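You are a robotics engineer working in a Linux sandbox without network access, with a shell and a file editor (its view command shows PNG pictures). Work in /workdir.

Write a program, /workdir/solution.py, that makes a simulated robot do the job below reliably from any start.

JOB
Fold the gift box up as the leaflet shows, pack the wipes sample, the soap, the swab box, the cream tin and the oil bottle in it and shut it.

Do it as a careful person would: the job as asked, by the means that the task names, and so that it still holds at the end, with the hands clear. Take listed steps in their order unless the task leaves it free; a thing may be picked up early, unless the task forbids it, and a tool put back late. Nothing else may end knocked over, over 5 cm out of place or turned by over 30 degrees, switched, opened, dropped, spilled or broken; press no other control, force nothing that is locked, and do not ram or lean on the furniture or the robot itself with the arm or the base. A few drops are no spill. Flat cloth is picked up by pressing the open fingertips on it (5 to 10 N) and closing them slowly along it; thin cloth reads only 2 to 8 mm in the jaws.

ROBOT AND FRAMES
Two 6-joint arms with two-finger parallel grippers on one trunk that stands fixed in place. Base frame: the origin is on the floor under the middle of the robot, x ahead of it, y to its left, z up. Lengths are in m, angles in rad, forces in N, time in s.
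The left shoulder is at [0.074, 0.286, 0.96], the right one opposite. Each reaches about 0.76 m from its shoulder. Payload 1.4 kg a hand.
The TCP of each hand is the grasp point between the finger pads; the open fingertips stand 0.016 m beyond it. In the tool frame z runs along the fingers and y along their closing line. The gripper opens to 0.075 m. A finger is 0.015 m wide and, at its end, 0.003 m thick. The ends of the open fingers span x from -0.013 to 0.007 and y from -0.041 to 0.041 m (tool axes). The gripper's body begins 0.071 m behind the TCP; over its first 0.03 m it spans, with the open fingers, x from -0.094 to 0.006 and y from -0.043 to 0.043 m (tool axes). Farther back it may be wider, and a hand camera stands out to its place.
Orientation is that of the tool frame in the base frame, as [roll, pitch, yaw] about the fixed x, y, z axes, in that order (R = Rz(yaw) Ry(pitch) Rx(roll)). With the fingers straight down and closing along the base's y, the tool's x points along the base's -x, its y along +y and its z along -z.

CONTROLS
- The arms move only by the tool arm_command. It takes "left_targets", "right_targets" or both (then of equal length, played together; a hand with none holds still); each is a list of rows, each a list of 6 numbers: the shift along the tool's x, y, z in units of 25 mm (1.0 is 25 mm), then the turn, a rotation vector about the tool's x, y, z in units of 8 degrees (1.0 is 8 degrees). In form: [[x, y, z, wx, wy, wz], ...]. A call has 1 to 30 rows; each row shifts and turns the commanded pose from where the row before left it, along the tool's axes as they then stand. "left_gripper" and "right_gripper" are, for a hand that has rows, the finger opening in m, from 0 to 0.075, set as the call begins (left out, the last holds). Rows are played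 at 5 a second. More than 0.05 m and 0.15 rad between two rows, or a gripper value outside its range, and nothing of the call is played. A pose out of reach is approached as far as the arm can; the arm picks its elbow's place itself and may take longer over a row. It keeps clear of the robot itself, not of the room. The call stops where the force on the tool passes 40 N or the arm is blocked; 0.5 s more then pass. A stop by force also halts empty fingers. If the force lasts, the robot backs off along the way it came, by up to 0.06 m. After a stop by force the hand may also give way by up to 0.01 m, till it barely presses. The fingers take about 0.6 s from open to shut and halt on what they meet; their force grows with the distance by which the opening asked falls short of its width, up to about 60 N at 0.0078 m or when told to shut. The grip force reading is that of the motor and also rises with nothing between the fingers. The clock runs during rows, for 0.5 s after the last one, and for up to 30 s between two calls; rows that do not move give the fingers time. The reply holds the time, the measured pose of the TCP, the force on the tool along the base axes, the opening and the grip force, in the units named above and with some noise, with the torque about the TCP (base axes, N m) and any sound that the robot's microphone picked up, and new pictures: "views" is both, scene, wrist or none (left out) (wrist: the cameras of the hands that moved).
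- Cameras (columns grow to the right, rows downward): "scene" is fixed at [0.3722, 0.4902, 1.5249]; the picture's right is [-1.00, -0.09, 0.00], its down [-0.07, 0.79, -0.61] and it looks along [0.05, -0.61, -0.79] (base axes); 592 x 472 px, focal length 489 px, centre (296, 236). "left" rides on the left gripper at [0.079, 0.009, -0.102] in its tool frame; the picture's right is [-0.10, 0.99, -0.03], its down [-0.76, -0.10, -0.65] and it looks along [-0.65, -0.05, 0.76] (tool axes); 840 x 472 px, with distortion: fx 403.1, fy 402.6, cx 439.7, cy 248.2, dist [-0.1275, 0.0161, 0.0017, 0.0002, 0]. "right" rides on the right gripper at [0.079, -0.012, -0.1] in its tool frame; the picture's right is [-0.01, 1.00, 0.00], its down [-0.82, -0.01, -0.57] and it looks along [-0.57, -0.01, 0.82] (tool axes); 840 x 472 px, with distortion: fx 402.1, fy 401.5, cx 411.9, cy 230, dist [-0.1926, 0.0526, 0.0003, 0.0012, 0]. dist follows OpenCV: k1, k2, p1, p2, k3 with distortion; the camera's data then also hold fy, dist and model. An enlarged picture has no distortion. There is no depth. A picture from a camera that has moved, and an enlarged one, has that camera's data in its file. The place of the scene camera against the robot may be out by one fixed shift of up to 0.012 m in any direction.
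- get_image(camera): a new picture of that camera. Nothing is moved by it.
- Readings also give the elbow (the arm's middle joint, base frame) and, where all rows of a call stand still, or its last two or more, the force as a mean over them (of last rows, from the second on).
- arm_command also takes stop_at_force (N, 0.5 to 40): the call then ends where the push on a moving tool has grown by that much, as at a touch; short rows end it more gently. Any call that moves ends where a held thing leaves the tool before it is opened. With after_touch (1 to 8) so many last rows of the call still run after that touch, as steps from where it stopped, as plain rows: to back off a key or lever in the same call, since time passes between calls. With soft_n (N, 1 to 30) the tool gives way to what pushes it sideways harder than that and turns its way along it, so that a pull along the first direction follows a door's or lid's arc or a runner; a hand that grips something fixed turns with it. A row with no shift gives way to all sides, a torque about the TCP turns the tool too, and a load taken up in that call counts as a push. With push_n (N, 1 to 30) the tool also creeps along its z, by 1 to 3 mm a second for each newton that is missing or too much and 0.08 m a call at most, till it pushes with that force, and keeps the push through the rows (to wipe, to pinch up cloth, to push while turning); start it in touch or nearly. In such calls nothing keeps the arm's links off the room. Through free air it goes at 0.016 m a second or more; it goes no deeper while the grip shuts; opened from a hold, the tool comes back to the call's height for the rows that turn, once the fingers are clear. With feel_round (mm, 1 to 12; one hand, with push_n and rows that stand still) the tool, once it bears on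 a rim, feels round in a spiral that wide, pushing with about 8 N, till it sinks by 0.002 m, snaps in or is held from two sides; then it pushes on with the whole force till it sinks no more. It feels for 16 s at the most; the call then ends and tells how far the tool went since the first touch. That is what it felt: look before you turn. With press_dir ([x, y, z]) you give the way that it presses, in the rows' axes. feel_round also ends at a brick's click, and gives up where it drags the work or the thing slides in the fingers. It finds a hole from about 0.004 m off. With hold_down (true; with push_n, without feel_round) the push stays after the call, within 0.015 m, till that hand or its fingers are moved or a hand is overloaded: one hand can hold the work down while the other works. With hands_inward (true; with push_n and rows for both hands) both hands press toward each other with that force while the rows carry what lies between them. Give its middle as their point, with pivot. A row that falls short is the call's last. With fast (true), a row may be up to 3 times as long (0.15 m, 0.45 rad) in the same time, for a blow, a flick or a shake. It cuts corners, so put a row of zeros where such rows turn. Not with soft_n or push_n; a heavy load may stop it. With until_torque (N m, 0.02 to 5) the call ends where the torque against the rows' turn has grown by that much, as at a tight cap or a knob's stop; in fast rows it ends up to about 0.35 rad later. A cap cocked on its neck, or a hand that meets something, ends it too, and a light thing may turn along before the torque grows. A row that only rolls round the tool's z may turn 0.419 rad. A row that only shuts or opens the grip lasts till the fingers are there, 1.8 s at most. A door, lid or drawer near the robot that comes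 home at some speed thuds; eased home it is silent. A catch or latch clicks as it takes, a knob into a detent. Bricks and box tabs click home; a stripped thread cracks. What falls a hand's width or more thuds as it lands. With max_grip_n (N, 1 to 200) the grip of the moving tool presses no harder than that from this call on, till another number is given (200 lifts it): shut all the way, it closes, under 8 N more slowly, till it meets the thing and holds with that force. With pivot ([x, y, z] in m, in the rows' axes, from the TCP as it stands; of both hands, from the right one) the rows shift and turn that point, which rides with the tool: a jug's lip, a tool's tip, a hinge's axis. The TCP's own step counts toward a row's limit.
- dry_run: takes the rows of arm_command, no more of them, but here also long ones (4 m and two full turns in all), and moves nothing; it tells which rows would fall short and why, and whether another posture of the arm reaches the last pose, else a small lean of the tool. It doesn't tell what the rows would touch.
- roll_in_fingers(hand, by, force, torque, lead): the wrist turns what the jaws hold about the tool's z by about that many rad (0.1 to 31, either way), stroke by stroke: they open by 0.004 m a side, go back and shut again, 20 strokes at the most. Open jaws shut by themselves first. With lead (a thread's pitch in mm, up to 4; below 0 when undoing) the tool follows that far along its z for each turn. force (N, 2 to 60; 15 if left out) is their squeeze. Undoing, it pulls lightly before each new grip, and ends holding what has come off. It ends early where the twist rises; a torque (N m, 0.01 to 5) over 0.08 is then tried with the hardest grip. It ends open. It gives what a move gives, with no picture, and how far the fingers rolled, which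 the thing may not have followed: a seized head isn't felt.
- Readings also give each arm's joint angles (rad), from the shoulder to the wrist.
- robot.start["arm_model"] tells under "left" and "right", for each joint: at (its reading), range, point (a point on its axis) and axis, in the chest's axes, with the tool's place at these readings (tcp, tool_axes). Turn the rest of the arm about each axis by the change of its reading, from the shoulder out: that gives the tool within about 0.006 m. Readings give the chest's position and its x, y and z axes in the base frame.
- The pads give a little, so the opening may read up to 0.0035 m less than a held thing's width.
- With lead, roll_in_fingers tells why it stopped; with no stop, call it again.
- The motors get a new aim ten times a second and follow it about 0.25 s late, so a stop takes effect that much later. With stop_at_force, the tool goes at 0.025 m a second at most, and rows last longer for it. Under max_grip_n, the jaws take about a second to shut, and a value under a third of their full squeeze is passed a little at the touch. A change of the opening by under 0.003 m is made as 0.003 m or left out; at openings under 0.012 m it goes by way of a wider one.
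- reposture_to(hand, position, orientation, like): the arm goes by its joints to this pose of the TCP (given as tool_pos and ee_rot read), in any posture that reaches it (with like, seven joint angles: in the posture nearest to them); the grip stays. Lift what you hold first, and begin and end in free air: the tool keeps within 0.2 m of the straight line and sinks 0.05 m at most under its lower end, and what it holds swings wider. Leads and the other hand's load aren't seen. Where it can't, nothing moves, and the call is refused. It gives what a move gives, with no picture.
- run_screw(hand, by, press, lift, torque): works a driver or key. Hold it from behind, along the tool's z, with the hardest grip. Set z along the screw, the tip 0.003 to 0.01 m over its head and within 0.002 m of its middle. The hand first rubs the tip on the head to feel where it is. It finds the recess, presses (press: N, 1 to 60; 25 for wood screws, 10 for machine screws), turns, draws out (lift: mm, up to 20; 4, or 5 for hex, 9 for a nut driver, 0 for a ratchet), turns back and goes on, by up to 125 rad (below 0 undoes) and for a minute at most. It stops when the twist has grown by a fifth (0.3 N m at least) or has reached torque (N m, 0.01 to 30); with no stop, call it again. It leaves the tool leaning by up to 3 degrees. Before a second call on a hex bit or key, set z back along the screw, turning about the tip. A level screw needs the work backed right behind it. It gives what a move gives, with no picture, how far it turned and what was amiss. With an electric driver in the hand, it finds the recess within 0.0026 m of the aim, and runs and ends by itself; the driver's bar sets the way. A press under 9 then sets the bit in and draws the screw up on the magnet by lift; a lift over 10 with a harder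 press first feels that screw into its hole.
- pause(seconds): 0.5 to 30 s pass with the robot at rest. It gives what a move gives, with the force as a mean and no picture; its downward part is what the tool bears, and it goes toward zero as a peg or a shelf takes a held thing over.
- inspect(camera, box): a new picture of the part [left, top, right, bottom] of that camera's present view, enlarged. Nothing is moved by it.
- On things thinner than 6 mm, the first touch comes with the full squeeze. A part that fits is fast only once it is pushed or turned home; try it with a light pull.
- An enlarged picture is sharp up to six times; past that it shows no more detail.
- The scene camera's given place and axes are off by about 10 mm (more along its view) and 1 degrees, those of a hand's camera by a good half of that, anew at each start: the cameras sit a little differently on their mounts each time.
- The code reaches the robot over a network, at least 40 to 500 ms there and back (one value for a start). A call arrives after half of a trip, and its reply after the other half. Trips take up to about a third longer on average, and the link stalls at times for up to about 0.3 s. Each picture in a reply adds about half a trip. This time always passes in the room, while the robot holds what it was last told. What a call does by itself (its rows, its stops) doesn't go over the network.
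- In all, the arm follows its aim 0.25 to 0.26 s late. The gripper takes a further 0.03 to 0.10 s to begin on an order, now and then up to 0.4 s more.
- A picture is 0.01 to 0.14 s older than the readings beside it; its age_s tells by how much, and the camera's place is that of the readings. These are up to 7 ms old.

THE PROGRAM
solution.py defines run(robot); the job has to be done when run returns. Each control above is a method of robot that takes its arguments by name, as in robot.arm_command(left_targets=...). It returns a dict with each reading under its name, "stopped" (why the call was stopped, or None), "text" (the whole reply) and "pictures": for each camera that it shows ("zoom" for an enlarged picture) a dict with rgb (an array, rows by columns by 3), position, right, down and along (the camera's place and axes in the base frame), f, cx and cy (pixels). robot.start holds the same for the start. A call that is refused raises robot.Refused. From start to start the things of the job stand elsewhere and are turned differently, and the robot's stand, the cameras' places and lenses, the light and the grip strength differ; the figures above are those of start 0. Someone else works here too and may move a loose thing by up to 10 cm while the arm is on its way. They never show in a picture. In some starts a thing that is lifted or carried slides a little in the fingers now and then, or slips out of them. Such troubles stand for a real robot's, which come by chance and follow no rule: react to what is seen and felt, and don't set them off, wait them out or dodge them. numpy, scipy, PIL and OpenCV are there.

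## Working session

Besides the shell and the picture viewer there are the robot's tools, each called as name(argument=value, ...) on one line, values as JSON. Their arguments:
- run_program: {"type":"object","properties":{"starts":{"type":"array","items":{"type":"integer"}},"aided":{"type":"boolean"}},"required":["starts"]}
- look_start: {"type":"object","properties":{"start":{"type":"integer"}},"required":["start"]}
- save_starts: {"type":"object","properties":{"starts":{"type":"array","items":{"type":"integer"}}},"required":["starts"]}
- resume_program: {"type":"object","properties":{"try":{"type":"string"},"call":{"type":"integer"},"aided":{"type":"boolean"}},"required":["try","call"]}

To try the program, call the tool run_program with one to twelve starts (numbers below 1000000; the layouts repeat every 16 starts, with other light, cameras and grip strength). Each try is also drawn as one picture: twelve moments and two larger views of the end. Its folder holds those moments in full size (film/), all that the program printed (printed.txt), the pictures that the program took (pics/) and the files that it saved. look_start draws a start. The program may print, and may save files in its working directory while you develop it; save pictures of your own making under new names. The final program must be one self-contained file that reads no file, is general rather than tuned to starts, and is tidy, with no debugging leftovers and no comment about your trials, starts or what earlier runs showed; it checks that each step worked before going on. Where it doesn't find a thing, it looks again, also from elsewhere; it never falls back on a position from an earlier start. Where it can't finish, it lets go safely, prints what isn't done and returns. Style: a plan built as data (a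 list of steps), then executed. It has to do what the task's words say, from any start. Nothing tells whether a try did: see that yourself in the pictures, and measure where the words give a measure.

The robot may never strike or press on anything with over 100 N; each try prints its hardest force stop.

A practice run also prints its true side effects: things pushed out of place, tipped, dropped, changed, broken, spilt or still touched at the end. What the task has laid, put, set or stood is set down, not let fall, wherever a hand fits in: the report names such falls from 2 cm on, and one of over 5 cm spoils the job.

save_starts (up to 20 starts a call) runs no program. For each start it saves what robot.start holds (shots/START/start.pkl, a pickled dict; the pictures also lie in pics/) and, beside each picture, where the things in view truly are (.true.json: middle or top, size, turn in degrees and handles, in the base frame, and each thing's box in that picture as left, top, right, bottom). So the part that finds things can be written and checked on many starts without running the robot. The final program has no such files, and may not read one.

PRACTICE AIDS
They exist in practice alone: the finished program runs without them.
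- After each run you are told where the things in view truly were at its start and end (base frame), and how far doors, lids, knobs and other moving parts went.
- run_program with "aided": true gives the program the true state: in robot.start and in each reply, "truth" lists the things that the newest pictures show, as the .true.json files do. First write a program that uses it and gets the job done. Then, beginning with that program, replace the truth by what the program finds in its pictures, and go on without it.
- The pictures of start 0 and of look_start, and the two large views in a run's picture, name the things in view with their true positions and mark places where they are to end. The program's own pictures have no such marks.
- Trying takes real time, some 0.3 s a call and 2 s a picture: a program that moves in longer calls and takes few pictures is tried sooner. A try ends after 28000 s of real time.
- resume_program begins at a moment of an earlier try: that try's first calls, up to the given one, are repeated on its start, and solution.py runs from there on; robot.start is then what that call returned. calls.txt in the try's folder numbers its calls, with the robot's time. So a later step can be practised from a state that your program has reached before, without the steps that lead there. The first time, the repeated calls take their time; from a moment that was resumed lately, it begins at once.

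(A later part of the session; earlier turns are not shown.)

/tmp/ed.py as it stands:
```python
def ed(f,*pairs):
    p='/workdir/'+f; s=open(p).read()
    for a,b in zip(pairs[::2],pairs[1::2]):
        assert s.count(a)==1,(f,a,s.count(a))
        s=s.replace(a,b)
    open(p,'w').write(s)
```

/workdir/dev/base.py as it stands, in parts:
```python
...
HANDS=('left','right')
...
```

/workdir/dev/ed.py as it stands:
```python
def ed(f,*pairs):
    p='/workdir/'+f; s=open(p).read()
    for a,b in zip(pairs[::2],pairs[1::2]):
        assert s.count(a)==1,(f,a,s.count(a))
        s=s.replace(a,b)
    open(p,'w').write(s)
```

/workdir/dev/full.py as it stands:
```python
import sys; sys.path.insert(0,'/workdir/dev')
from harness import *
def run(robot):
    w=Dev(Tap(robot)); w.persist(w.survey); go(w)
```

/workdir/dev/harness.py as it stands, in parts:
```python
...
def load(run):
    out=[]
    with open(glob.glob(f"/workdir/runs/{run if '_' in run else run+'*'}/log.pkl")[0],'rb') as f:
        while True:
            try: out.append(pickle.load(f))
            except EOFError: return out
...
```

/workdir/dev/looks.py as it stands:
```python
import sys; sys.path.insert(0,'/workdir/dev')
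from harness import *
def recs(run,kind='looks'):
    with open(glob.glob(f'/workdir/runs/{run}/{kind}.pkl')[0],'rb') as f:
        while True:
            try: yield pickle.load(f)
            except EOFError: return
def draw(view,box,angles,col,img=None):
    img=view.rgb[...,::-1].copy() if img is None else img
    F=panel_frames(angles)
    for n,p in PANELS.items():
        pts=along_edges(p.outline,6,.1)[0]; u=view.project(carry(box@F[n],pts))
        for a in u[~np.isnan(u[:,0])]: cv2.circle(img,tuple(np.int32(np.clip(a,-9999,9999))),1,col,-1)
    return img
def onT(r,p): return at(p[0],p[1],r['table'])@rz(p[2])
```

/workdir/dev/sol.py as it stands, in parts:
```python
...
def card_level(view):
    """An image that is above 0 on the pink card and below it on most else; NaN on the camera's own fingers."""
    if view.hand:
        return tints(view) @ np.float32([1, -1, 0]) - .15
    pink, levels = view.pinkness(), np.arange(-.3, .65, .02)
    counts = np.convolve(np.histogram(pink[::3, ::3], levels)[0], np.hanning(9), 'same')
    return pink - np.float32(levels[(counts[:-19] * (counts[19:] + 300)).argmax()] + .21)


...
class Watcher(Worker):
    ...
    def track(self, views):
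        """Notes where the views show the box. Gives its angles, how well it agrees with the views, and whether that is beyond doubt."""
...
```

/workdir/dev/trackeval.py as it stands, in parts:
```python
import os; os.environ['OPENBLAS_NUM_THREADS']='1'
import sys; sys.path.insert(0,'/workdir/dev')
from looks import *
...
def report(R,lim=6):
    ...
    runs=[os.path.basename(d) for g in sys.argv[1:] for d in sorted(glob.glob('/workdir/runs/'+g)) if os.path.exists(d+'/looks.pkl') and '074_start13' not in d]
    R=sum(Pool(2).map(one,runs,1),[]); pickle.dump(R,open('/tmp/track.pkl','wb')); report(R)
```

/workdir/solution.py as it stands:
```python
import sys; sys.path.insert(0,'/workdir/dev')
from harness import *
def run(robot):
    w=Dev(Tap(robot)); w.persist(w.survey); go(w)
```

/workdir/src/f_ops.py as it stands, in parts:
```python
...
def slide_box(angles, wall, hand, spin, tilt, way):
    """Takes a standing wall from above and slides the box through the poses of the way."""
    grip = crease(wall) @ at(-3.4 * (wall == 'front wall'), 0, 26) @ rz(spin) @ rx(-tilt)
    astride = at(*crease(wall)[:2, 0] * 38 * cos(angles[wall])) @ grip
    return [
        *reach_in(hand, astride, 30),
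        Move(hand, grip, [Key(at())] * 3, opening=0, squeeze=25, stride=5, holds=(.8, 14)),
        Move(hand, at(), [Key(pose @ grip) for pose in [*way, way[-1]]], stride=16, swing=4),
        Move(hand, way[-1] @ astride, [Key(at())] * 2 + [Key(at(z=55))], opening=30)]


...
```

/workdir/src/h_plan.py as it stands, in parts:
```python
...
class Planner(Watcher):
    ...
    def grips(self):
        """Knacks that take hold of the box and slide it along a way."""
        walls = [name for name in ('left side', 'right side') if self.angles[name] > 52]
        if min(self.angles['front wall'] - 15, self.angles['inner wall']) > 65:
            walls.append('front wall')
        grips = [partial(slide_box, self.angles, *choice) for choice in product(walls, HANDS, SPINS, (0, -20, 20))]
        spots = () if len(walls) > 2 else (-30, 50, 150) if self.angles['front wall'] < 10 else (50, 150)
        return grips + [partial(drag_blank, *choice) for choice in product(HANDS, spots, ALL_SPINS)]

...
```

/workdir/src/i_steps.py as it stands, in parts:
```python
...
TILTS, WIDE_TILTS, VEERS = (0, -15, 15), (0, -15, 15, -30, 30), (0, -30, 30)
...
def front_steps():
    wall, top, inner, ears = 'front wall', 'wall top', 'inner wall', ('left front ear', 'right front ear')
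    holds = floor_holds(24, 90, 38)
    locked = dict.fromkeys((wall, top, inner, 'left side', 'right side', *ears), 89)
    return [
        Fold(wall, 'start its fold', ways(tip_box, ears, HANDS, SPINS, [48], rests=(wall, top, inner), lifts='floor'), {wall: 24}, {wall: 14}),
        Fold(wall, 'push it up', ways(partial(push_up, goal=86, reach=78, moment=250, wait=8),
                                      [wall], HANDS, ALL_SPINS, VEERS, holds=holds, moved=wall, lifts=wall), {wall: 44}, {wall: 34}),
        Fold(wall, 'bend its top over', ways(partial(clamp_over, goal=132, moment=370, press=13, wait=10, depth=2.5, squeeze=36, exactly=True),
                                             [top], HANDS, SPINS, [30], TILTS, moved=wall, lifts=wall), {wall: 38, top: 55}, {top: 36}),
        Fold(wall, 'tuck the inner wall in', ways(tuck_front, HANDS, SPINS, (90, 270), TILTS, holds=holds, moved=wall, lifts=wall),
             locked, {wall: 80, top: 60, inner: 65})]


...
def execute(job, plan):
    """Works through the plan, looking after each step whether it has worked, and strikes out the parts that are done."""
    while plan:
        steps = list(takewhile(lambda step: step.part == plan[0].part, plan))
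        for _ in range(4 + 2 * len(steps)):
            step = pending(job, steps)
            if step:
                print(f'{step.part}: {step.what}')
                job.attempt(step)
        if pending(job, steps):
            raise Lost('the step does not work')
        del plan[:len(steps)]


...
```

```bash
cd /workdir && cat > /tmp/u.py <<'E'
import sys; sys.path.insert(0,'/workdir/dev')
from trackeval import *
os.environ['N']='4'; R=pickle.load(open('/tmp/track.pkl','rb')); report(R); print(np.mean([r['miss'] for r in R]),np.mean([r['sure'] for r in R]))
E
python /tmp/u.py | cut -c1-170; sed -i 's/^    if view.hand:$/    if 0:/; s/pink, levels = view.pinkness(), /pink, levels = np.where(unmasked(view), view.pinkness(), np.nan), /' dev/sol.py; N=0 python dev/trackeval.py '083_start52' '083_start39' '082_start35' '082_start45' >/dev/null 2>&1;  python /tmp/u.py | cut -c1-170; dev/build; grep "fw tuck" runs/083_start52/out.txt; dev/step '083_start48' 'fw bend' 12 2 | cut -c1-130;  dev/step '083_start48' 'fw tuck' 22 1 | cut -c1-130
```

```text
193 looks, s each 0.71
p90 [2.6 2.3 0.4 1.9 0.  2.5 2.3 2.8 2.2 1.8 2.  1.6 1.3 1.9 2.2 1.6 1.4]
names ['fw', 'wt', 'iw', 'bw', 'lid', 'flap', 'ls', 'lfe', 'lbe', 'lw', 'rs', 'rfe', 'rbe', 'rw']
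bad 10
082_45 33 [3,3,0] flap=55/67~1 exp flap gain 19 miss 0.87 sur 3
083_39 21 [0,-1,0] fw=51/44~1 iw=0/2~3 exp fw gain -39 miss 0.67 sur 10 iw
083_52 29 [0,1,0] iw=67/90~3 lfe=80/90~1 rfe=81/90~1 exp fw gain -31 miss 0.8 sur 33 lfe rfe
083_52 30 [1,2,0] iw=66/91~1 exp bw gain 24 miss 0.82 sur 7 lfe rfe
0.8357755439031173 0.8082901554404145
193 looks, s each 0.71
p90 [2.5 2.2 0.4 1.7 0.  2.6 2.3 2.8 1.9 1.8 1.7 1.7 1.3 1.9 1.3 1.5 1.3]
names ['fw', 'wt', 'iw', 'bw', 'lid', 'flap', 'ls', 'lfe', 'lbe', 'lw', 'rs', 'rfe', 'rbe', 'rw']
bad 9
083_52 29 [0,1,0] iw=65/90~3 lfe=81/90~1 rfe=80/90~1 exp fw gain -30 miss 0.79 sur 34 lfe rfe
083_52 30 [1,2,0] iw=64/91~1 exp bw gain 26 miss 0.83 sur 6 lfe rfe
083_52 31 [1,1,0] iw=64/91~1 exp flap gain 31 miss 0.85 sur 3
083_39 18 [0,1,0] iw=4/0~1 exp 0 gain 16 miss 0.86 sur 1
0.8309552296749755 0.8082901554404145
S 599-659 fw tuck [377,150,13] fw=88 wt=89 iw=89 ls=90 lfe=89 rs=89 rfe=89
083_start48
 way left [0,-104,33] z [-3,-5,8] y [-10,1,-2] q [-54,58,-24,51,31,-12]
 hover [ 0.1 -0.6 -0.1]
 414 1 l d[0,0,-1] 0deg F[-1,1,0] o31.5 g0
 415 2 l d[-4,3,-7] 1deg F[0,0,-12] o2.9 g37 fw=48 wt=11 [452,52,743,-37,0]
 418 3 l d[3,17,4] 3deg F[1,-4,-10] o3.4 g36 fw=108 wt=22 ls=61 lfe=145 rs=61 rfe=146 [444,33,743,-35,0]
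 419 4 l d[5,4,7] 2deg F[-2,-1,-3] o2.7 g33 fw=91 wt=12 iw=-1 ls=63 lfe=94 rs=64 rfe=94 [443,29,743,-36,0]
 420 5 l d[-4,1,-8] 1deg F[-1,0,1] o24.6 g0 fw=68 wt=10 lfe=92 rfe=92 [455,52,744,-36,0]
 look 426 2 0.80 UNSURE err [1,0,0] fw=-14 wt=29
 look 432 4 0.82 UNSURE err [1,1,0]
S 408-432 fw bend [460,45,-37] fw=63 wt=8 ls=64 rs=64 FAILED
083_start48
 way left [0,-85,46] z [-3,-3,9] y [-10,1,-2] q [-49,52,-18,47,20,-8]
 hover [ 1.5 -0.6 -0. ]
 438 1 l d[0,0,0] 0deg F[0,0,0] o19.8 g0 fw=62
 439 2 l d[-2,0,-3] 0deg F[0,0,0] o2.4 g36 fw=61
 442 3 l d[-3,-2,-5] 0deg F[0,0,-9] o2.4 g37 fw=59 wt=70 iw=4
 443 4 l d[-1,-2,-5] 1deg F[-1,0,0] o2.4 g37 fw=54 wt=48 iw=2 [458,56,744,-36,0]
 444 5 l d[-4,-1,-9] 1deg F[1,0,0] o25.4 g0 wt=40
 look 450 2 0.78 err [1,1,0]
S 432-450 fw bend [464,49,-37] fw=55 wt=40
083_start48
 way right [0,-150,75] z [-3,-7,7] y [-10,2,-2] q [28,13,62,-33,7,75]
 hover [ 0.2 0.5 -0.2]
 458 2 l d[-4,1,-2] 1deg F[1,-2,-19] o0.0 g46
 459 3 r d[-1,-1,0] 0deg F[0,0,0] o45.0 g0
 460 4 r d[1,5,10] 2deg F[0,3,-1] o45.1 g1 fw=93 ls=66 lfe=107 rfe=107
 461 5 r d[1,8,11] 2deg F[1,2,-7] o45.0 g0 fw=98 wt=49 iw=3 ls=70 lfe=121 rfe=121
 462 6 r d[1,7,18] 2deg F[0,3,-19] o44.8 g0 fw=99 wt=56 iw=6 ls=72 lfe=131 rfe=131
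T trouble: the card does not give way
 look 472 2 0.79 err [2,1,0]
S 450-472 fw tuck [473,63,-37] fw=66 ls=72 rs=72 FAILED
```

```bash
cd /workdir && python dev/benddepth.py '083*'; dev/step '08[23]*' 'fw push' 14 20 ' fw=' | grep -o "start[0-9]*\|fw=[0-9]*" | tr '\n' ' ' | sed 's/start/\n/g'; echo; dev/step '08[23]*' 'fw bend' 14 20 ' [23] [lr] d' | cut -c1-75 | sed 's/ 0deg//; s/ 1deg//' | tr '\n' ' ' | sed 's/08[23]_start/\n/g; s/\[4[0-9,]*\]*//g'
```

```text
083_start34 l -3.8/-2.2 n-1.1 fw49,wt10 -> 44,48,1
083_start37 l -1.4/0.1 n-1.6 fw32,wt24 -> 42,44,1
083_start39 l -2.4/-0.9 n-2.5 fw40,wt19 -> 44,44,2
083_start40 r -3.6/-2.1 n-2.8 fw37,wt23 -> 39,51,2
083_start44 l 1.8/1.8 n-3.2 fw29,wt26 -> 41,52,1
083_start48 l -5.9/-4.4 n-0.8 fw48,wt11 -> 68,10,0 | l -0.2/1.4 n1.4 fw61,wt10 -> 54,40,1 | l 3.1/4.6 n-0.4 fw61,wt37 -> 44,57,1
083_start52 l -2.7/-1.1 n-1.1 fw44,wt15 -> 43,50,1

33 fw=81 fw=45 fw=45 
35 fw=76 fw=43 fw=42 
36 fw=80 fw=45 fw=46 
38 fw=22 fw=80 fw=44 fw=43 
45 fw=78 fw=44 fw=43 
46 fw=77 fw=42 fw=43 
47 fw=80 fw=45 fw=46 
34 fw=81 fw=46 fw=44 
37 fw=79 fw=44 fw=44 
39 fw=78 fw=44 fw=41 
40 fw=78 fw=43 fw=44 
44 fw=80 fw=45 fw=45 
48 fw=79 fw=44 fw=44 
52 fw=79 fw=44 fw=43 

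33  519 2 l d[1,-8,-9] 2deg F[-3,2,-8] o2.6 g35 fw=32 wt=25 iw=6  522 3 l d[1,2,1] F[0,-1,-7] o2.6 g35 fw=49 wt=78 
35  448 2 r d[0,1,3] F[2,2,0] o5.3 g2 ls=82   449 3 r d[7,1,3] F[-1,0,-2] o2.3 g29 fw=42 ls=88 -18,0]  464 2 l d[-2,-3,-6] F[2,1,-12] o2.9 g36 fw=38 wt=22 -18,  467 3 l d[-2,-2,-4] F[0,1,-7] o2.5 g32 fw=37 wt=93 iw=3  
36  513 2 l d[-1,-1,-6] F[-1,2,-10] o2.7 g32 wt=14 rfe=93  516 3 l d[0,1,-3] F[0,1,-6] o2.7 g31 wt=86 
38  476 2 l d[1,1,-4] F[-1,2,-12] o2.9 g34 fw=49 wt=10 [362,180,751,152,0  479 3 l d[1,1,1] F[0,1,-9] o3.6 g34 fw=51 wt=83 
45  472 2 l d[2,1,-5] F[-1,0,-10] o2.6 g37 fw=51 wt=9   475 3 l d[-6,8,6] 2deg F[-1,-5,-14] o4.4 g36 fw=98 wt=36 ls=71 lfe=122 rs= 
45  497 2 l d[0,1,-1] F[-1,0,0] o2.6 g36 fw=55 wt=17   500 3 l d[2,2,-9] F[1,0,-7] o2.6 g36 fw=44 wt=83 iw=5  
46  532 2 l d[-1,1,-2] F[0,0,0] o2.5 g29 rs=89  533 3 l d[-1,1,-1] F[0,0,0] o2.3 g28 [319,142,750,47,0]  557 2 r d[-3,-12,-31] 4deg F[0,0,-7] o2.5 g34 fw=13 wt=53 iw=7 [319,141,76  560 3 r d[-4,1,-7] F[0,-1,-7] o2.5 g32 fw=33 wt=92 [313,142,750,47,0] 
47  553 2 r d[0,0,1] F[0,0,-1] o5.1 g2 ls=83 -1,0]  554 3 r d[2,0,1] F[1,2,0] o2.3 g28 ls=90 [391,91,746,-21,0]  569 2 l d[-2,2,-3] F[0,1,-14] o2.9 g35 fw=48 wt=11  572 3 l d[0,-1,-5] F[0,1,-6] o2.5 g32 fw=36 wt=91 iw=5 [392,93,745,-2 
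34  534 2 l d[-3,0,-2] F[-1,0,0] o2.2 g50 rs=90 [393,175,748,7,0]  535 3 l d[0,2,2] F[0,0,1] o2.6 g25 [395,175,749,-2,1]  550 2 l d[-1,3,-5] F[1,0,-11] o2.6 g36 fw=49 wt=10 [396,173,748,-2,0]  553 3 l d[-1,-2,-2] F[0,1,-6] o2.6 g33 fw=44 wt=84 iw=4 
37  469 2 l d[-1,-6,-13] 2deg F[-2,1,-8] o2.6 g36 fw=32 wt=24 iw=6  472 3 l d[-3,3,-1] F[0,0,-7] o2.6 g36 fw=49 wt=77  
39  427 2 l d[-3,1,-3] F[-1,0,0] o2.9 g34 rs=89 rbe=91   428 3 l d[-1,2,1] F[1,0,0] o2.5 g24 -1,1]  443 2 l d[-1,-5,-8] 2deg F[-1,1,-11] o2.9 g35 fw=40 wt=19 iw=3   446 3 l d[0,1,1] F[-1,1,-7] o2.5 g34 fw=54 wt=76 
40  434 2 l d[0,3,-4] F[-1,1,0] o2.2 g58 rs=90  435 3 l d[-1,2,-3] F[1,0,0] o2.4 g26 [390,92,746,37,0]  451 2 r d[-4,-7,-13] 2deg F[0,0,-11] o2.7 g36 fw=37 wt=23 iw=3 [395,87,746  454 3 r d[-4,-5,-5] F[0,1,-7] o2.5 g35 fw=44 wt=88 iw=2 
44  412 2 l d[-2,-8,-14] 3deg F[-3,1,-7] o2.6 g35 fw=29 wt=26 iw=8 lfe=89   415 3 l d[-5,-4,-7] F[0,1,-4] o2.5 g34 fw=36 wt=90 iw=6  
48  415 2 l d[-4,3,-7] F[0,0,-12] o2.9 g37 fw=48 wt=11 -37,0]  418 3 l d[3,17,4] 3deg F[1,-4,-10] o3.4 g36 fw=108 wt=22 ls=61 lfe=145 rs= 
48  439 2 l d[-2,0,-3] F[0,0,0] o2.4 g36 fw=61  442 3 l d[-3,-2,-5] F[0,0,-9] o2.4 g37 fw=59 wt=70 iw=4 
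48  553 2 l d[1,0,0] F[0,0,0] o2.4 g36 fw=61 wt=37 iw=-0 -38,  556 3 l d[-6,-3,-27] 3deg F[1,1,-6] o2.4 g37 fw=29 wt=107 iw=6  
52  588 2 l d[-2,0,-6] F[-1,1,-12] o2.8 g32 wt=15 iw=3  591 3 l d[-2,-1,-1] F[-1,2,-7] o2.6 g31 fw=47 wt=85 iw=1 
```

```bash
cd /workdir && cat > /tmp/e.py <<'E'
import sys; sys.path.insert(0,'/workdir/dev')
from ed import ed
ed('src/i_steps.py',"goal=86, reach=78, moment=250, wait=8","goal=91, reach=78, moment=250, wait=20","lifts=wall), {wall: 44}, {wall: 34})","lifts=wall), {wall: 50}, {wall: 38})",
"goal=132, moment=370, press=13, wait=10, depth=2.5","goal=136, moment=370, press=14, wait=16, depth=2",
"[top], HANDS, SPINS, [30], TILTS, moved=wall, lifts=wall), {wall: 38, top: 55}, {top: 36})","[top], HANDS, SPINS, [38], TILTS, moved=wall, lifts=wall), {wall: 44, top: 53}, {top: 41})",
"range(4 + 2 * len(steps))","range(5 + 3 * len(steps))")
ed('src/h_plan.py',"""        if min(self.angles['front wall'] - 15, self.angles['inner wall']) > 65:
            walls.append('front wall')
""","","spots = () if len(walls) > 2 else","spots = () if self.angles['front wall'] > 80 else")
ed('src/f_ops.py',"at(-3.4 * (wall == 'front wall'), 0, 26)","at(z=26)","Takes a standing wall from above","Takes a standing side from above")
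E
python /tmp/e.py; dev/build; export OMP_NUM_THREADS=1 OPENBLAS_NUM_THREADS=1; (python dev/mock.py $(cd runs; ls -d 082*) > /tmp/m1.txt 2>&1 &) ; (python dev/mock.py $(cd runs; ls -d 083*) > /tmp/m2.txt 2>&1 &) ; sleep 570; wc -l /tmp/m[12].txt
```

```text
   7 /tmp/m1.txt
   6 /tmp/m2.txt
  13 total
```

```bash
cd /workdir; while pgrep -f "^python dev/mock.py" >/dev/null; do sleep 5; done; cat /tmp/m1.txt /tmp/m2.txt | sed -E 's/^(08._start[0-9]+)[^|]*(\|(ls|rs|right|left |[lr][bf]e)[^|]*)*/\1/' | cut -c1-330
```

```text
082_start33|fw|fw|fw|fw>[418,105,-6]|flap|flap|lw|lw|rw>[352,79,-51]|rw|bw>[386,212,179] cre[446,-248] swa[446,442]|wipes>[404,91,120]|soap>[409,58,110]|swab |cream>[381,107,179]|oil b|lidNone 90s 301
082_start35|fw|fw soa[268,-107]|fw>[398,123,-23]|fw>[405,107,-13]|flap|flap|lw>[425,82,-21]|lw|rw>[386,61,-59]>[368,71,-54]|rw>[372,51,-48]|bw>[390,41,-28]|wipes|soap|swab |cream|oil b|lid>[388,27,-13]None 73s 341
082_start36|fw>[410,244,2] swa[271,-101] wip[590,556]|fw|fw|fw>[373,155,22]|flap|flap|lw>[352,94,-26]|lw|rw>[323,98,-53]|rw|bw>[370,248,-177]|wipes at[363,252,-178] free 4615 start grips [1 1 1 1 0 0 0 0 0 0 1 1 0 0 0 0] reach 4594[283,-108,-358][523,432,-8] good 0 wip[487,389]|soap|swab |cream|oil b|lid>[338,142,178]None 53s 34
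082_start38|fw|fw>[427,227,-158] wip[604,-54]|fw|fw swa[418,-212] wip[310,-221]|flap>[420,215,-178]|flap>[418,250,162]|rw>[422,249,-176]>[420,244,-172]|rw|lw>[429,188,143]|lw|bw|wipes>[385,148,96]|soap>[395,108,93]|swab |cream|oil b|lid>[406,120,34]None 70s 365
082_start45|fw>[411,228,168] swa[553,459] oil[506,-136]|fw>[387,170,155] wip[427,-146] soa[226,-131] wip[578,-114]|fw|fw|flap>[369,186,142]|flap>[423,200,155]|lw>[459,170,136]|lw|rw|rw|bw cre[382,-154]|wipes>[417,122,58]|soap|swab |cream>[436,134,-2]|oil b|lidNone 58s 366
082_start46|fw>[437,284,168]|fw>[344,183,45] soa[576,-188]|fw>[309,129,52]|fw>[356,125,22]|flap|flap|lw>[368,121,-21]|lw|rw>[329,131,-66] oil[342,-112]|rw|bw>[353,64,-27]|wipes|soap|swab |cream|oil b|lid>[348,91,-9]None 59s 366
082_start47|fw|fw cre[386,395]|fw|fw>[435,81,-16]|flap|flap|lw|lw>[466,45,11]|rw>[439,52,50]|rw>[463,49,43]|bw|wipes|soap|swab |cream>[439,62,37]|oil b|lidNone 81s 366
083_start34|fw>[339,268,-136]|fw>[423,239,-175]|fw|fw|flap|flap>[417,280,166]|lw>[446,257,126]|lw|rw|rw|bw>[458,249,133] soa[507,-74] oil[449,560]|wipes|soap>[385,112,88]|swab |cream|oil b|lid>[422,118,136]None 74s 303
083_start37|fw>[394,261,170]|fw|fw|fw>[375,256,174]|flap>[376,270,159]|flap|lw>[433,244,132]|lw|rw>[441,238,122]|rw|bw>[475,251,137] swa[426,552] oil[241,489]|wipes|soap>[396,120,84]|swab |cream>[351,113,171]|oil b|lidNone 75s 340
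083_start39|fw>[401,178,6]|fw|fw>[419,166,-12]|fw>[381,141,9]|flap|flap|rw>[440,112,48]|rw|lw>[482,95,28]|lw|bw|wipes|soap|swab |cream|oil b|lid>[476,92,12]None 95s 346
083_start40|fw>[462,128,34]|fw>[461,133,26]|fw>[409,65,35]|fw>[399,57,34]|flap>[483,52,33]|flap|lw|lw>[526,72,26]|rw>[498,77,56]|rw|bw>[489,78,31]|wipes>[468,142,20] at[467,146,18] free 7153 start grips [0 0 1 1 0 1 0 0 0 0 0 0 0 0 0 0] reach 7043[367,-154,-162][527,386,188] good 0 wip[468,6]|soap>[443,118,19]|swab >[444,85,28]|
083_start44|fw|fw>[406,243,-46] swa[307,-168]|fw|fw>[365,134,-5]|flap|flap|rw>[335,125,-55]|rw|lw|lw|bw>[373,132,-12]|wipes|soap|swab |cream>[356,113,-29]|oil b|lid>[368,127,-3]None 61s 370
083_start48|fw|fw>[438,27,-45]|fw|fw|flap>[444,29,-37]|flap>[429,22,-20]|lw|lw>[430,26,-2]|rw>[451,3,47]|rw|bw|wipes|soap|swab |cream>[419,-22,16]|oil b|lidNone 45s 370
```

```bash
cd /workdir; sleep 150; tail -qn2 /tmp/m1.txt /tmp/m2.txt | sed -E 's/^(08._start[0-9]+).*(.{60})$/\1 \2/'; rm -rf runs/0[0-6]*/pics runs/07[0-4]*/pics; cp dev/full.py solution.py
```

```text
082_start47 |bw|wipes|soap|swab |cream>[439,62,37]|oil b|lidNone 81s 366
082_start73 ]|wipes|soap|swab |cream|oil b|lid>[425,106,159]None 94s 366
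083_start52 387,63]|soap|swab |cream|oil b|lid>[358,83,-160]None 65s 370
083_start89 bw>[435,151,16]|wipes|soap|swab |cream|oil b|lidNone 85s 370
```

run_program(starts=[105,68,49,51,42,43,61,64], aided=true)

```text
start 105: the program ran to its end; ended at 2290 s after 925 calls; force stops 1, the hardest at 50 N; side effects: none; picture: runs/084_start105/film.png
truly, at the start (base frame, m): gift box middle [0.368, 0.164, 0.742], turned 117.0 degrees; wipes sample middle [0.61, 0.037, 0.751], turned 104.0 degrees; gift box inside top [0.366, 0.163, 0.744], turned 117.0 degrees; soap middle [0.432, -0.242, 0.75], turned -51.0 degrees; swab box middle [0.569, -0.029, 0.749], turned 135.0 degrees; cream tin middle [0.324, -0.07, 0.749], turned -153.0 degrees; oil bottle middle [0.469, -0.065, 0.749], turned 121.0 degrees; gift box left lid wing middle [0.276, -0.033, 0.742], turned to 0.0 degrees (shut 90.0, open 0.0); gift box back wall middle [0.29, 0.125, 0.742], turned to -0.0 degrees (shut 90.0, open 0.0); gift box left back ear middle [0.356, -0.003, 0.742], turned to 0.0 degrees (shut 90.0, open 0.0); gift box lid middle [0.218, 0.088, 0.742], turned to 0.1 degrees (shut 90.0, open 0.0); gift box right back ear middle [0.226, 0.253, 0.742], turned to 0.0 degrees (shut 90.0, open 0.0); gift box right side middle [0.303, 0.292, 0.742], turned to -0.0 degrees (shut 90.0, open 0.0); gift box front wall middle [0.445, 0.203, 0.742], turned to -0.1 degrees (shut 90.0, open 0.0); gift box right lid wing middle [0.155, 0.206, 0.742], turned to 0.0 degrees (shut 90.0, open 0.0); gift box left side middle [0.433, 0.035, 0.742], turned to -0.0 degrees (shut 90.0, open 0.0)
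truly, at the end (base frame, m): gift box inside top [0.338, 0.086, 0.743], turned -6.0 degrees; wipes roll middle [0.165, 0.55, 0.782], turned -78.0 degrees; wipes roll middle [0.114, 0.512, 0.782], turned -5.0 degrees; tub nozzle middle [0.186, 0.465, 0.753], turned -54.0 degrees; tub nozzle middle [0.287, 0.551, 0.753], turned -60.0 degrees; tub nozzle middle [0.118, 0.37, 0.753], turned -53.0 degrees; gift box left back ear middle [0.25, 0.156, 0.765], turned to 89.4 degrees (shut 90.0, open 0.0)
truly, parts that move: gift box left lid wing turns from 90 (shut) to 0 (open) degrees: 0 at the start, 0 to 161.5 on the way, 95.6 at the end; gift box back wall turns from 90 (shut) to 0 (open) degrees: -0 at the start, -4.1 to 90.7 on the way, 87.4 at the end; gift box left back ear turns from 90 (shut) to 0 (open) degrees: 0 at the start, 0 to 154.7 on the way, 89.4 at the end; gift box lid turns from 90 (shut) to 0 (open) degrees: 0.1 at the start, -0.6 to 95.8 on the way, 95.8 at the end; gift box right back ear turns from 90 (shut) to 0 (open) degrees: 0 at the start, -0.3 to 157.8 on the way, 89.4 at the end; gift box right side turns from 90 (shut) to 0 (open) degrees: -0 at the start, -0 to 132.3 on the way, 90 at the end; gift box front wall turns from 90 (shut) to 0 (open) degrees: -0.1 at the start, -3.3 to 90.6 on the way, 89.3 at the end; gift box right lid wing turns from 90 (shut) to 0 (open) degrees: 0 at the start, 0 to 164.5 on the way, 97.5 at the end

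start 68: the program ran to its end; ended at 1983 s after 906 calls; force stops 0; side effects: none; picture: runs/084_start68/film.png
truly, at the start (base frame, m): gift box middle [0.336, 0.264, 0.737], turned 76.0 degrees; wipes sample middle [0.553, 0.061, 0.746], turned 102.0 degrees; gift box inside top [0.334, 0.265, 0.739], turned 76.0 degrees; soap middle [0.461, 0.046, 0.745], turned -105.0 degrees; swab box middle [0.346, 0.05, 0.744], turned 135.0 degrees; cream tin middle [0.505, -0.052, 0.744], turned -154.0 degrees; oil bottle middle [0.393, -0.085, 0.744], turned 21.0 degrees; gift box back wall middle [0.252, 0.286, 0.737], turned to -0.0 degrees (shut 90.0, open 0.0); gift box front wall middle [0.42, 0.243, 0.737], turned to -0.1 degrees (shut 90.0, open 0.0); gift box left side middle [0.301, 0.124, 0.737], turned to -0.0 degrees (shut 90.0, open 0.0); gift box wall top middle [0.445, 0.237, 0.737], turned to 0.0 degrees (shut 90.0, open 0.0); gift box left back ear middle [0.217, 0.146, 0.737], turned to 0.0 degrees (shut 90.0, open 0.0); gift box lid middle [0.173, 0.306, 0.737], turned to 0.1 degrees (shut 90.0, open 0.0); gift box inner wall middle [0.47, 0.23, 0.737], turned to 0.0 degrees (shut 90.0, open 0.0); gift box left front ear middle [0.387, 0.103, 0.737], turned to -0.0 degrees (shut 90.0, open 0.0); gift box right side middle [0.372, 0.404, 0.737], turned to -0.0 degrees (shut 90.0, open 0.0)
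truly, at the end (base frame, m): gift box middle [0.333, 0.269, 0.737], turned -170.0 degrees; wipes sample middle [0.701, 0.582, 0.747], turned -28.0 degrees; gift box inside top [0.334, 0.267, 0.738], turned -170.0 degrees; soap middle [0.417, 0.537, 0.745], turned 24.0 degrees; swab box middle [0.499, 0.54, 0.744], turned -63.0 degrees; oil bottle middle [0.393, -0.085, 0.744], turned 21.0 degrees; tub nozzle middle [0.153, 0.579, 0.748], turned -30.0 degrees; tub nozzle middle [0.243, 0.618, 0.748], turned -110.0 degrees; gift box wall top middle [0.323, 0.329, 0.782], turned to 87.4 degrees (shut 90.0, open 0.0); gift box front wall middle [0.322, 0.332, 0.76], turned to 89.3 degrees (shut 90.0, open 0.0); gift box inner wall middle [0.323, 0.325, 0.76], turned to 91.7 degrees (shut 90.0, open 0.0); gift box right side middle [0.214, 0.248, 0.76], turned to 90.2 degrees (shut 90.0, open 0.0); tub nozzle middle [0.385, 0.735, 0.748], turned -114.0 degrees; gift box right back ear middle [0.249, 0.194, 0.759], turned to 93.8 degrees (shut 90.0, open 0.0); gift box left side middle [0.453, 0.29, 0.76], turned to 89.6 degrees (shut 90.0, open 0.0); gift box back wall middle [0.347, 0.189, 0.752], turned to 41.7 degrees (shut 90.0, open 0.0)
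truly, parts that move: gift box back wall turns from 90 (shut) to 0 (open) degrees: -0 at the start, -0.4 to 90.6 on the way, 41.7 at the end; gift box front wall turns from 90 (shut) to 0 (open) degrees: -0.1 at the start, -3.6 to 90 on the way, 89.3 at the end; gift box left side turns from 90 (shut) to 0 (open) degrees: -0 at the start, -0.1 to 132 on the way, 89.6 at the end; gift box wall top turns from 90 (shut) to 0 (open) degrees: 0 at the start, 0 to 96.3 on the way, 87.4 at the end; gift box left back ear turns from 90 (shut) to 0 (open) degrees: 0 at the start, -1.4 to 154.7 on the way, 91.6 at the end; gift box lid turns from 90 (shut) to 0 (open) degrees: 0.1 at the start, -0.7 to 9.3 on the way, 0.2 at the end; gift box inner wall turns from 90 (shut) to 0 (open) degrees: 0 at the start, 0 to 111.7 on the way, 91.7 at the end; gift box left front ear turns from 90 (shut) to 0 (open) degrees: -0 at the start, -0 to 152.2 on the way, 89.6 at the end

start 49: the program ran to its end; ended at 2455 s after 983 calls; force stops 0; side effects: none; picture: runs/084_start49/film.png
truly, at the start (base frame, m): gift box middle [0.449, 0.17, 0.743], turned -23.0 degrees; wipes sample middle [0.367, -0.203, 0.753], turned -87.0 degrees; gift box inside top [0.45, 0.171, 0.745], turned -23.0 degrees; soap middle [0.557, -0.069, 0.752], turned 163.0 degrees; swab box middle [0.33, -0.033, 0.751], turned -72.0 degrees; cream tin middle [0.298, -0.2, 0.751], turned -76.0 degrees; oil bottle middle [0.434, -0.13, 0.751], turned 99.0 degrees; gift box left front ear middle [0.282, 0.144, 0.743], turned to -0.0 degrees (shut 90.0, open 0.0); gift box wall top middle [0.405, 0.066, 0.743], turned to 0.0 degrees (shut 90.0, open 0.0); gift box inner wall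 middle [0.395, 0.043, 0.743], turned to 0.0 degrees (shut 90.0, open 0.0); gift box front wall middle [0.415, 0.09, 0.743], turned to -0.1 degrees (shut 90.0, open 0.0); gift box left side middle [0.316, 0.226, 0.743], turned to -0.0 degrees (shut 90.0, open 0.0); gift box left back ear middle [0.35, 0.305, 0.743], turned to 0.0 degrees (shut 90.0, open 0.0); gift box back wall middle [0.483, 0.25, 0.743], turned to -0.0 degrees (shut 90.0, open 0.0); gift box right front ear middle [0.547, 0.031, 0.743], turned to -0.0 degrees (shut 90.0, open 0.0); gift box right side middle [0.582, 0.113, 0.743], turned to -0.0 degrees (shut 90.0, open 0.0)
truly, at the end (base frame, m): gift box middle [0.412, 0.132, 0.743], turned -171.0 degrees; tub nozzle middle [0.48, 0.571, 0.755], turned -66.0 degrees; wipes roll middle [0.528, 0.629, 0.783], turned -56.0 degrees; gift box wall top middle [0.402, 0.192, 0.789], turned to 86.1 degrees (shut 90.0, open 0.0); tub nozzle middle [0.561, 0.51, 0.755], turned -88.0 degrees; gift box front wall middle [0.401, 0.195, 0.766], turned to 89.4 degrees (shut 90.0, open 0.0)
truly, parts that move: gift box left front ear turns from 90 (shut) to 0 (open) degrees: -0 at the start, -1.3 to 152.3 on the way, 89.6 at the end; gift box wall top turns from 90 (shut) to 0 (open) degrees: 0 at the start, 0 to 97.7 on the way, 86.1 at the end; gift box inner wall turns from 90 (shut) to 0 (open) degrees: 0 at the start, 0 to 111.3 on the way, 92.9 at the end; gift box front wall turns from 90 (shut) to 0 (open) degrees: -0.1 at the start, -0.1 to 90.3 on the way, 89.4 at the end; gift box left side turns from 90 (shut) to 0 (open) degrees: -0 at the start, -0.1 to 132.4 on the way, 90.2 at the end; gift box left back ear turns from 90 (shut) to 0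 (open) degrees: 0 at the start, 0 to 157.6 on the way, 89.4 at the end; gift box back wall turns from 90 (shut) to 0 (open) degrees: -0 at the start, -3.8 to 90.7 on the way, 87.4 at the end; gift box right front ear turns from 90 (shut) to 0 (open) degrees: -0 at the start, -0.8 to 154.6 on the way, 89.6 at the end

start 51: the program ran to its end; ended at 2296 s after 979 calls; force stops 1, the hardest at 86 N; side effects: none; picture: runs/084_start51/film.png
truly, at the start (base frame, m): gift box middle [0.291, 0.141, 0.751], turned -73.0 degrees; wipes sample middle [0.474, -0.17, 0.76], turned 150.0 degrees; gift box inside top [0.293, 0.142, 0.752], turned -73.0 degrees; soap middle [0.458, -0.061, 0.759], turned -16.0 degrees; swab box middle [0.32, -0.143, 0.758], turned 86.0 degrees; cream tin middle [0.258, -0.06, 0.76], turned 62.0 degrees; oil bottle middle [0.362, -0.076, 0.758], turned -20.0 degrees; gift box back wall middle [0.374, 0.166, 0.751], turned to -0.0 degrees (shut 90.0, open 0.0); gift box front wall middle [0.208, 0.116, 0.751], turned to -0.0 degrees (shut 90.0, open 0.0); gift box wall top middle [0.183, 0.109, 0.751], turned to -0.0 degrees (shut 90.0, open 0.0); gift box right side middle [0.333, 0.003, 0.751], turned to -0.0 degrees (shut 90.0, open 0.0); gift box inner wall middle [0.159, 0.101, 0.751], turned to -0.0 degrees (shut 90.0, open 0.0); gift box right back ear middle [0.415, 0.028, 0.751], turned to 0.0 degrees (shut 90.0, open 0.0); gift box right front ear middle [0.247, -0.023, 0.751], turned to -0.0 degrees (shut 90.0, open 0.0); gift box left side middle [0.25, 0.279, 0.751], turned to 0.0 degrees (shut 90.0, open 0.0); gift box lid middle [0.452, 0.19, 0.751], turned to -0.0 degrees (shut 90.0, open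 0.0)
truly, at the end (base frame, m): gift box inside top [0.341, 0.033, 0.752], turned -14.0 degrees
truly, parts that move: gift box back wall turns from 90 (shut) to 0 (open) degrees: -0 at the start, -4 to 90.7 on the way, 87.4 at the end; gift box front wall turns from 90 (shut) to 0 (open) degrees: -0 at the start, -0 to 91.3 on the way, 89.3 at the end; gift box wall top turns from 90 (shut) to 0 (open) degrees: -0 at the start, -0 to 95.6 on the way, 87.3 at the end; gift box right side turns from 90 (shut) to 0 (open) degrees: -0 at the start, -0.1 to 132.1 on the way, 89.8 at the end; gift box inner wall turns from 90 (shut) to 0 (open) degrees: -0 at the start, -0 to 111.6 on the way, 91.8 at the end; gift box right back ear turns from 90 (shut) to 0 (open) degrees: 0 at the start, 0 to 157.7 on the way, 89.4 at the end; gift box right front ear turns from 90 (shut) to 0 (open) degrees: -0 at the start, -0.8 to 155.3 on the way, 89.6 at the end; gift box left side turns from 90 (shut) to 0 (open) degrees: 0 at the start, 0 to 131.6 on the way, 89.3 at the end

start 42: the program ran to its end; ended at 1880 s after 813 calls; force stops 1, the hardest at 40 N; side effects: none; picture: runs/084_start42/film.png
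truly, at the start (base frame, m): gift box middle [0.395, 0.064, 0.739], turned -47.0 degrees; wipes sample middle [0.275, -0.168, 0.749], turned 165.0 degrees; gift box inside top [0.396, 0.066, 0.741], turned -47.0 degrees; soap middle [0.34, -0.23, 0.748], turned -90.0 degrees; swab box middle [0.426, -0.256, 0.747], turned -140.0 degrees; cream tin middle [0.249, -0.23, 0.747], turned -76.0 degrees; oil bottle middle [0.51, -0.246, 0.747], turned -93.0 degrees; gift box wall top middle [0.313, -0.012, 0.739], turned to 0.0 degrees (shut 90.0, open 0.0); gift box inner wall middle [0.294, -0.03, 0.739], turned to 0.0 degrees (shut 90.0, open 0.0); gift box front wall middle [0.332, 0.005, 0.739], turned to -0.1 degrees (shut 90.0, open 0.0); gift box left front ear middle [0.232, 0.109, 0.739], turned to -0.0 degrees (shut 90.0, open 0.0); gift box left side middle [0.297, 0.17, 0.739], turned to -0.0 degrees (shut 90.0, open 0.0); gift box right front ear middle [0.428, -0.102, 0.739], turned to -0.0 degrees (shut 90.0, open 0.0); gift box back wall middle [0.459, 0.124, 0.739], turned to -0.0 degrees (shut 90.0, open 0.0); gift box left back ear middle [0.36, 0.229, 0.739], turned to 0.0 degrees (shut 90.0, open 0.0); gift box right side middle [0.493, -0.041, 0.739], turned to -0.0 degrees (shut 90.0, open 0.0)
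truly, at the end (base frame, m): gift box middle [0.388, -0.028, 0.739], turned 21.0 degrees; tub nozzle middle [0.394, 0.427, 0.751], turned -157.0 degrees; tub nozzle middle [0.49, 0.411, 0.751], turned -93.0 degrees
truly, parts that move: gift box wall top turns from 90 (shut) to 0 (open) degrees: 0 at the start, 0 to 94.9 on the way, 87.3 at the end; gift box inner wall turns from 90 (shut) to 0 (open) degrees: 0 at the start, 0 to 111.1 on the way, 91.8 at the end; gift box front wall turns from 90 (shut) to 0 (open) degrees: -0.1 at the start, -0.1 to 90.6 on the way, 89.3 at the end; gift box left front ear turns from 90 (shut) to 0 (open) degrees: -0 at the start, -1 to 152.5 on the way, 89.6 at the end; gift box left side turns from 90 (shut) to 0 (open) degrees: -0 at the start, -0.1 to 131.8 on the way, 89.8 at the end; gift box right front ear turns from 90 (shut) to 0 (open) degrees: -0 at the start, -0.9 to 145.8 on the way, 89.6 at the end; gift box back wall turns from 90 (shut) to 0 (open) degrees: -0 at the start, -3.7 to 90.7 on the way, 87.4 at the end; gift box left back ear turns from 90 (shut) to 0 (open) degrees: 0 at the start, 0 to 158.4 on the way, 89.6 at the end

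start 43: the program ran to its end; ended at 2169 s after 928 calls; force stops 0; side effects: none; picture: runs/084_start43/film.png
truly, at the start (base frame, m): gift box middle [0.465, 0.118, 0.749], turned 4.0 degrees; wipes sample middle [0.37, -0.156, 0.758], turned -147.0 degrees; gift box inside top [0.465, 0.12, 0.75], turned 4.0 degrees; soap middle [0.539, -0.197, 0.757], turned 61.0 degrees; swab box middle [0.269, -0.135, 0.756], turned -178.0 degrees; cream tin middle [0.5, -0.087, 0.756], turned 157.0 degrees; oil bottle middle [0.271, 0.061, 0.756], turned -46.0 degrees; gift box left side middle [0.322, 0.107, 0.749], turned to -0.0 degrees (shut 90.0, open 0.0); gift box left back ear middle [0.315, 0.193, 0.749], turned to 0.0 degrees (shut 90.0, open 0.0); gift box left front ear middle [0.329, 0.018, 0.749], turned to -0.0 degrees (shut 90.0, open 0.0); gift box left lid wing middle [0.319, 0.278, 0.749], turned to 0.0 degrees (shut 90.0, open 0.0); gift box back wall middle [0.459, 0.204, 0.749], turned to -0.0 degrees (shut 90.0, open 0.0); gift box front wall middle [0.472, 0.031, 0.749], turned to -0.1 degrees (shut 90.0, open 0.0); gift box wall top middle [0.474, 0.006, 0.749], turned to 0.0 degrees (shut 90.0, open 0.0); gift box lid middle [0.452, 0.286, 0.749], turned to 0.1 degrees (shut 90.0, open 0.0); gift box inner wall middle [0.476, -0.02, 0.749], turned to 0.0 degrees (shut 90.0, open 0.0)
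truly, at the end (base frame, m): gift box middle [0.396, 0.007, 0.749], turned -10.0 degrees; tub nozzle middle [0.308, 0.524, 0.76], turned -53.0 degrees; tub nozzle middle [0.412, 0.508, 0.76], turned -115.0 degrees; wipes roll middle [0.527, 0.606, 0.789], turned -105.0 degrees
truly, parts that move: gift box left side turns from 90 (shut) to 0 (open) degrees: -0 at the start, -0.1 to 132.5 on the way, 89.8 at the end; gift box left back ear turns from 90 (shut) to 0 (open) degrees: 0 at the start, -0.6 to 157.6 on the way, 89.4 at the end; gift box left front ear turns from 90 (shut) to 0 (open) degrees: -0 at the start, -0 to 155.6 on the way, 89.6 at the end; gift box left lid wing turns from 90 (shut) to 0 (open) degrees: 0 at the start, 0 to 161.5 on the way, 95.5 at the end; gift box back wall turns from 90 (shut) to 0 (open) degrees: -0 at the start, -0.3 to 90.7 on the way, 87.4 at the end; gift box front wall turns from 90 (shut) to 0 (open) degrees: -0.1 at the start, -3.6 to 90.6 on the way, 89.3 at the end; gift box wall top turns from 90 (shut) to 0 (open) degrees: 0 at the start, 0 to 96.4 on the way, 87.5 at the end; gift box lid turns from 90 (shut) to 0 (open) degrees: 0.1 at the start, -0.6 to 95.8 on the way, 95.7 at the end

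start 61: the program ran to its end; ended at 2291 s after 935 calls; force stops 0; side effects: none; picture: runs/084_start61/film.png
truly, at the start (base frame, m): gift box middle [0.291, 0.201, 0.736], turned 73.0 degrees; wipes sample middle [0.411, -0.113, 0.745], turned -112.0 degrees; gift box inside top [0.289, 0.201, 0.737], turned 73.0 degrees; soap middle [0.268, -0.093, 0.744], turned -177.0 degrees; swab box middle [0.544, 0.1, 0.743], turned 82.0 degrees; cream tin middle [0.328, -0.17, 0.743], turned 130.0 degrees; oil bottle middle [0.565, -0.001, 0.743], turned -36.0 degrees; gift box front wall middle [0.373, 0.175, 0.736], turned to -0.1 degrees (shut 90.0, open 0.0); gift box wall top middle [0.398, 0.167, 0.736], turned to 0.0 degrees (shut 90.0, open 0.0); gift box inner wall middle [0.422, 0.16, 0.736], turned to 0.0 degrees (shut 90.0, open 0.0); gift box right front ear middle [0.419, 0.312, 0.736], turned to -0.0 degrees (shut 90.0, open 0.0); gift box right side middle [0.333, 0.339, 0.736], turned to -0.0 degrees (shut 90.0, open 0.0); gift box back wall middle [0.208, 0.227, 0.736], turned to -0.0 degrees (shut 90.0, open 0.0); gift box left front ear middle [0.333, 0.037, 0.736], turned to -0.0 degrees (shut 90.0, open 0.0); gift box left side middle [0.248, 0.063, 0.736], turned to -0.0 degrees (shut 90.0, open 0.0); gift box right back ear middle [0.251, 0.364, 0.736], turned to 0.0 degrees (shut 90.0, open 0.0)
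truly, at the end (base frame, m): gift box middle [0.354, 0.186, 0.736], turned -154.0 degrees; gift box inside top [0.355, 0.184, 0.737], turned -154.0 degrees; tub nozzle middle [0.246, 0.611, 0.747], turned -122.0 degrees; tub nozzle middle [0.322, 0.591, 0.747], turned -126.0 degrees; wipes roll middle [0.171, 0.735, 0.776], turned -44.0 degrees; wipes roll middle [0.34, 0.713, 0.776], turned -38.0 degrees; wipes roll middle [0.288, 0.753, 0.776], turned -81.0 degrees; tub nozzle middle [0.42, 0.648, 0.747], turned -46.0 degrees; gift box wall top middle [0.327, 0.241, 0.781], turned to 86.9 degrees (shut 90.0, open 0.0); gift box front wall middle [0.326, 0.244, 0.758], turned to 89.3 degrees (shut 90.0, open 0.0); gift box inner wall middle [0.329, 0.237, 0.759], turned to 92.2 degrees (shut 90.0, open 0.0); gift box lid flap middle [0.331, 0.233, 0.756], turned to 83.8 degrees (shut 90.0, open 0.0); gift box lid middle [0.357, 0.179, 0.777], turned to 95.8 degrees (shut 90.0, open 0.0); gift box left side middle [0.463, 0.239, 0.758], turned to 89.8 degrees (shut 90.0, open 0.0); gift box left lid wing middle [0.461, 0.232, 0.761], turned to 92.9 degrees (shut 90.0, open 0.0); gift box right side middle [0.245, 0.132, 0.758], turned to 89.8 degrees (shut 90.0, open 0.0)
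truly, parts that move: gift box front wall turns from 90 (shut) to 0 (open) degrees: -0.1 at the start, -3 to 90 on the way, 89.3 at the end; gift box wall top turns from 90 (shut) to 0 (open) degrees: 0 at the start, 0 to 91.9 on the way, 86.9 at the end; gift box inner wall turns from 90 (shut) to 0 (open) degrees: 0 at the start, 0 to 111.2 on the way, 92.2 at the end; gift box right front ear turns from 90 (shut) to 0 (open) degrees: -0 at the start, -0 to 155.4 on the way, 89.6 at the end; gift box right side turns from 90 (shut) to 0 (open) degrees: -0 at the start, -0 to 132.2 on the way, 89.8 at the end; gift box back wall turns from 90 (shut) to 0 (open) degrees: -0 at the start, -0.4 to 90.7 on the way, 87.4 at the end; gift box left front ear turns from 90 (shut) to 0 (open) degrees: -0 at the start, -0 to 155 on the way, 89.6 at the end; gift box left side turns from 90 (shut) to 0 (open) degrees: -0 at the start, -0.1 to 131.8 on the way, 89.8 at the end

start 64: the program ran to its end; ended at 2037 s after 881 calls; force stops 0; side effects: none; picture: runs/084_start64/film.png
truly, at the start (base frame, m): gift box middle [0.414, 0.071, 0.749], turned -87.0 degrees; wipes sample middle [0.337, -0.27, 0.758], turned 70.0 degrees; gift box inside top [0.416, 0.071, 0.75], turned -87.0 degrees; soap middle [0.511, -0.357, 0.757], turned 128.0 degrees; swab box middle [0.572, -0.136, 0.756], turned 70.0 degrees; cream tin middle [0.36, -0.189, 0.756], turned 3.0 degrees; oil bottle middle [0.437, -0.3, 0.756], turned 75.0 degrees; gift box inner wall middle [0.276, 0.064, 0.749], turned to 0.0 degrees (shut 90.0, open 0.0); gift box wall top middle [0.301, 0.065, 0.749], turned to 0.0 degrees (shut 90.0, open 0.0); gift box front wall middle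 [0.327, 0.067, 0.749], turned to -0.1 degrees (shut 90.0, open 0.0); gift box right front ear middle [0.332, -0.077, 0.749], turned to -0.0 degrees (shut 90.0, open 0.0); gift box right side middle [0.421, -0.073, 0.749], turned to -0.0 degrees (shut 90.0, open 0.0); gift box left front ear middle [0.318, 0.21, 0.749], turned to -0.0 degrees (shut 90.0, open 0.0); gift box back wall middle [0.501, 0.075, 0.749], turned to -0.0 degrees (shut 90.0, open 0.0); gift box right back ear middle [0.507, -0.069, 0.749], turned to 0.0 degrees (shut 90.0, open 0.0); gift box left side middle [0.407, 0.215, 0.749], turned to -0.0 degrees (shut 90.0, open 0.0)
truly, at the end (base frame, m): gift box inside top [0.422, -0.034, 0.75], turned 14.0 degrees
truly, parts that move: gift box inner wall turns from 90 (shut) to 0 (open) degrees: 0 at the start, 0 to 108.1 on the way, 90.6 at the end; gift box wall top turns from 90 (shut) to 0 (open) degrees: 0 at the start, 0 to 99.8 on the way, 88.5 at the end; gift box front wall turns from 90 (shut) to 0 (open) degrees: -0.1 at the start, -0.1 to 90.6 on the way, 89.3 at the end; gift box right front ear turns from 90 (shut) to 0 (open) degrees: -0 at the start, -1.5 to 153 on the way, 89.6 at the end; gift box right side turns from 90 (shut) to 0 (open) degrees: -0 at the start, -0.1 to 132 on the way, 89.8 at the end; gift box left front ear turns from 90 (shut) to 0 (open) degrees: -0 at the start, -1.4 to 153.9 on the way, 89.6 at the end; gift box back wall turns from 90 (shut) to 0 (open) degrees: -0 at the start, -3.5 to 90.7 on the way, 87.5 at the end; gift box right back ear turns from 90 (shut) to 0 (open) degrees: 0 at the start, 0 to 157.5 on the way, 89.4 at the end
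```

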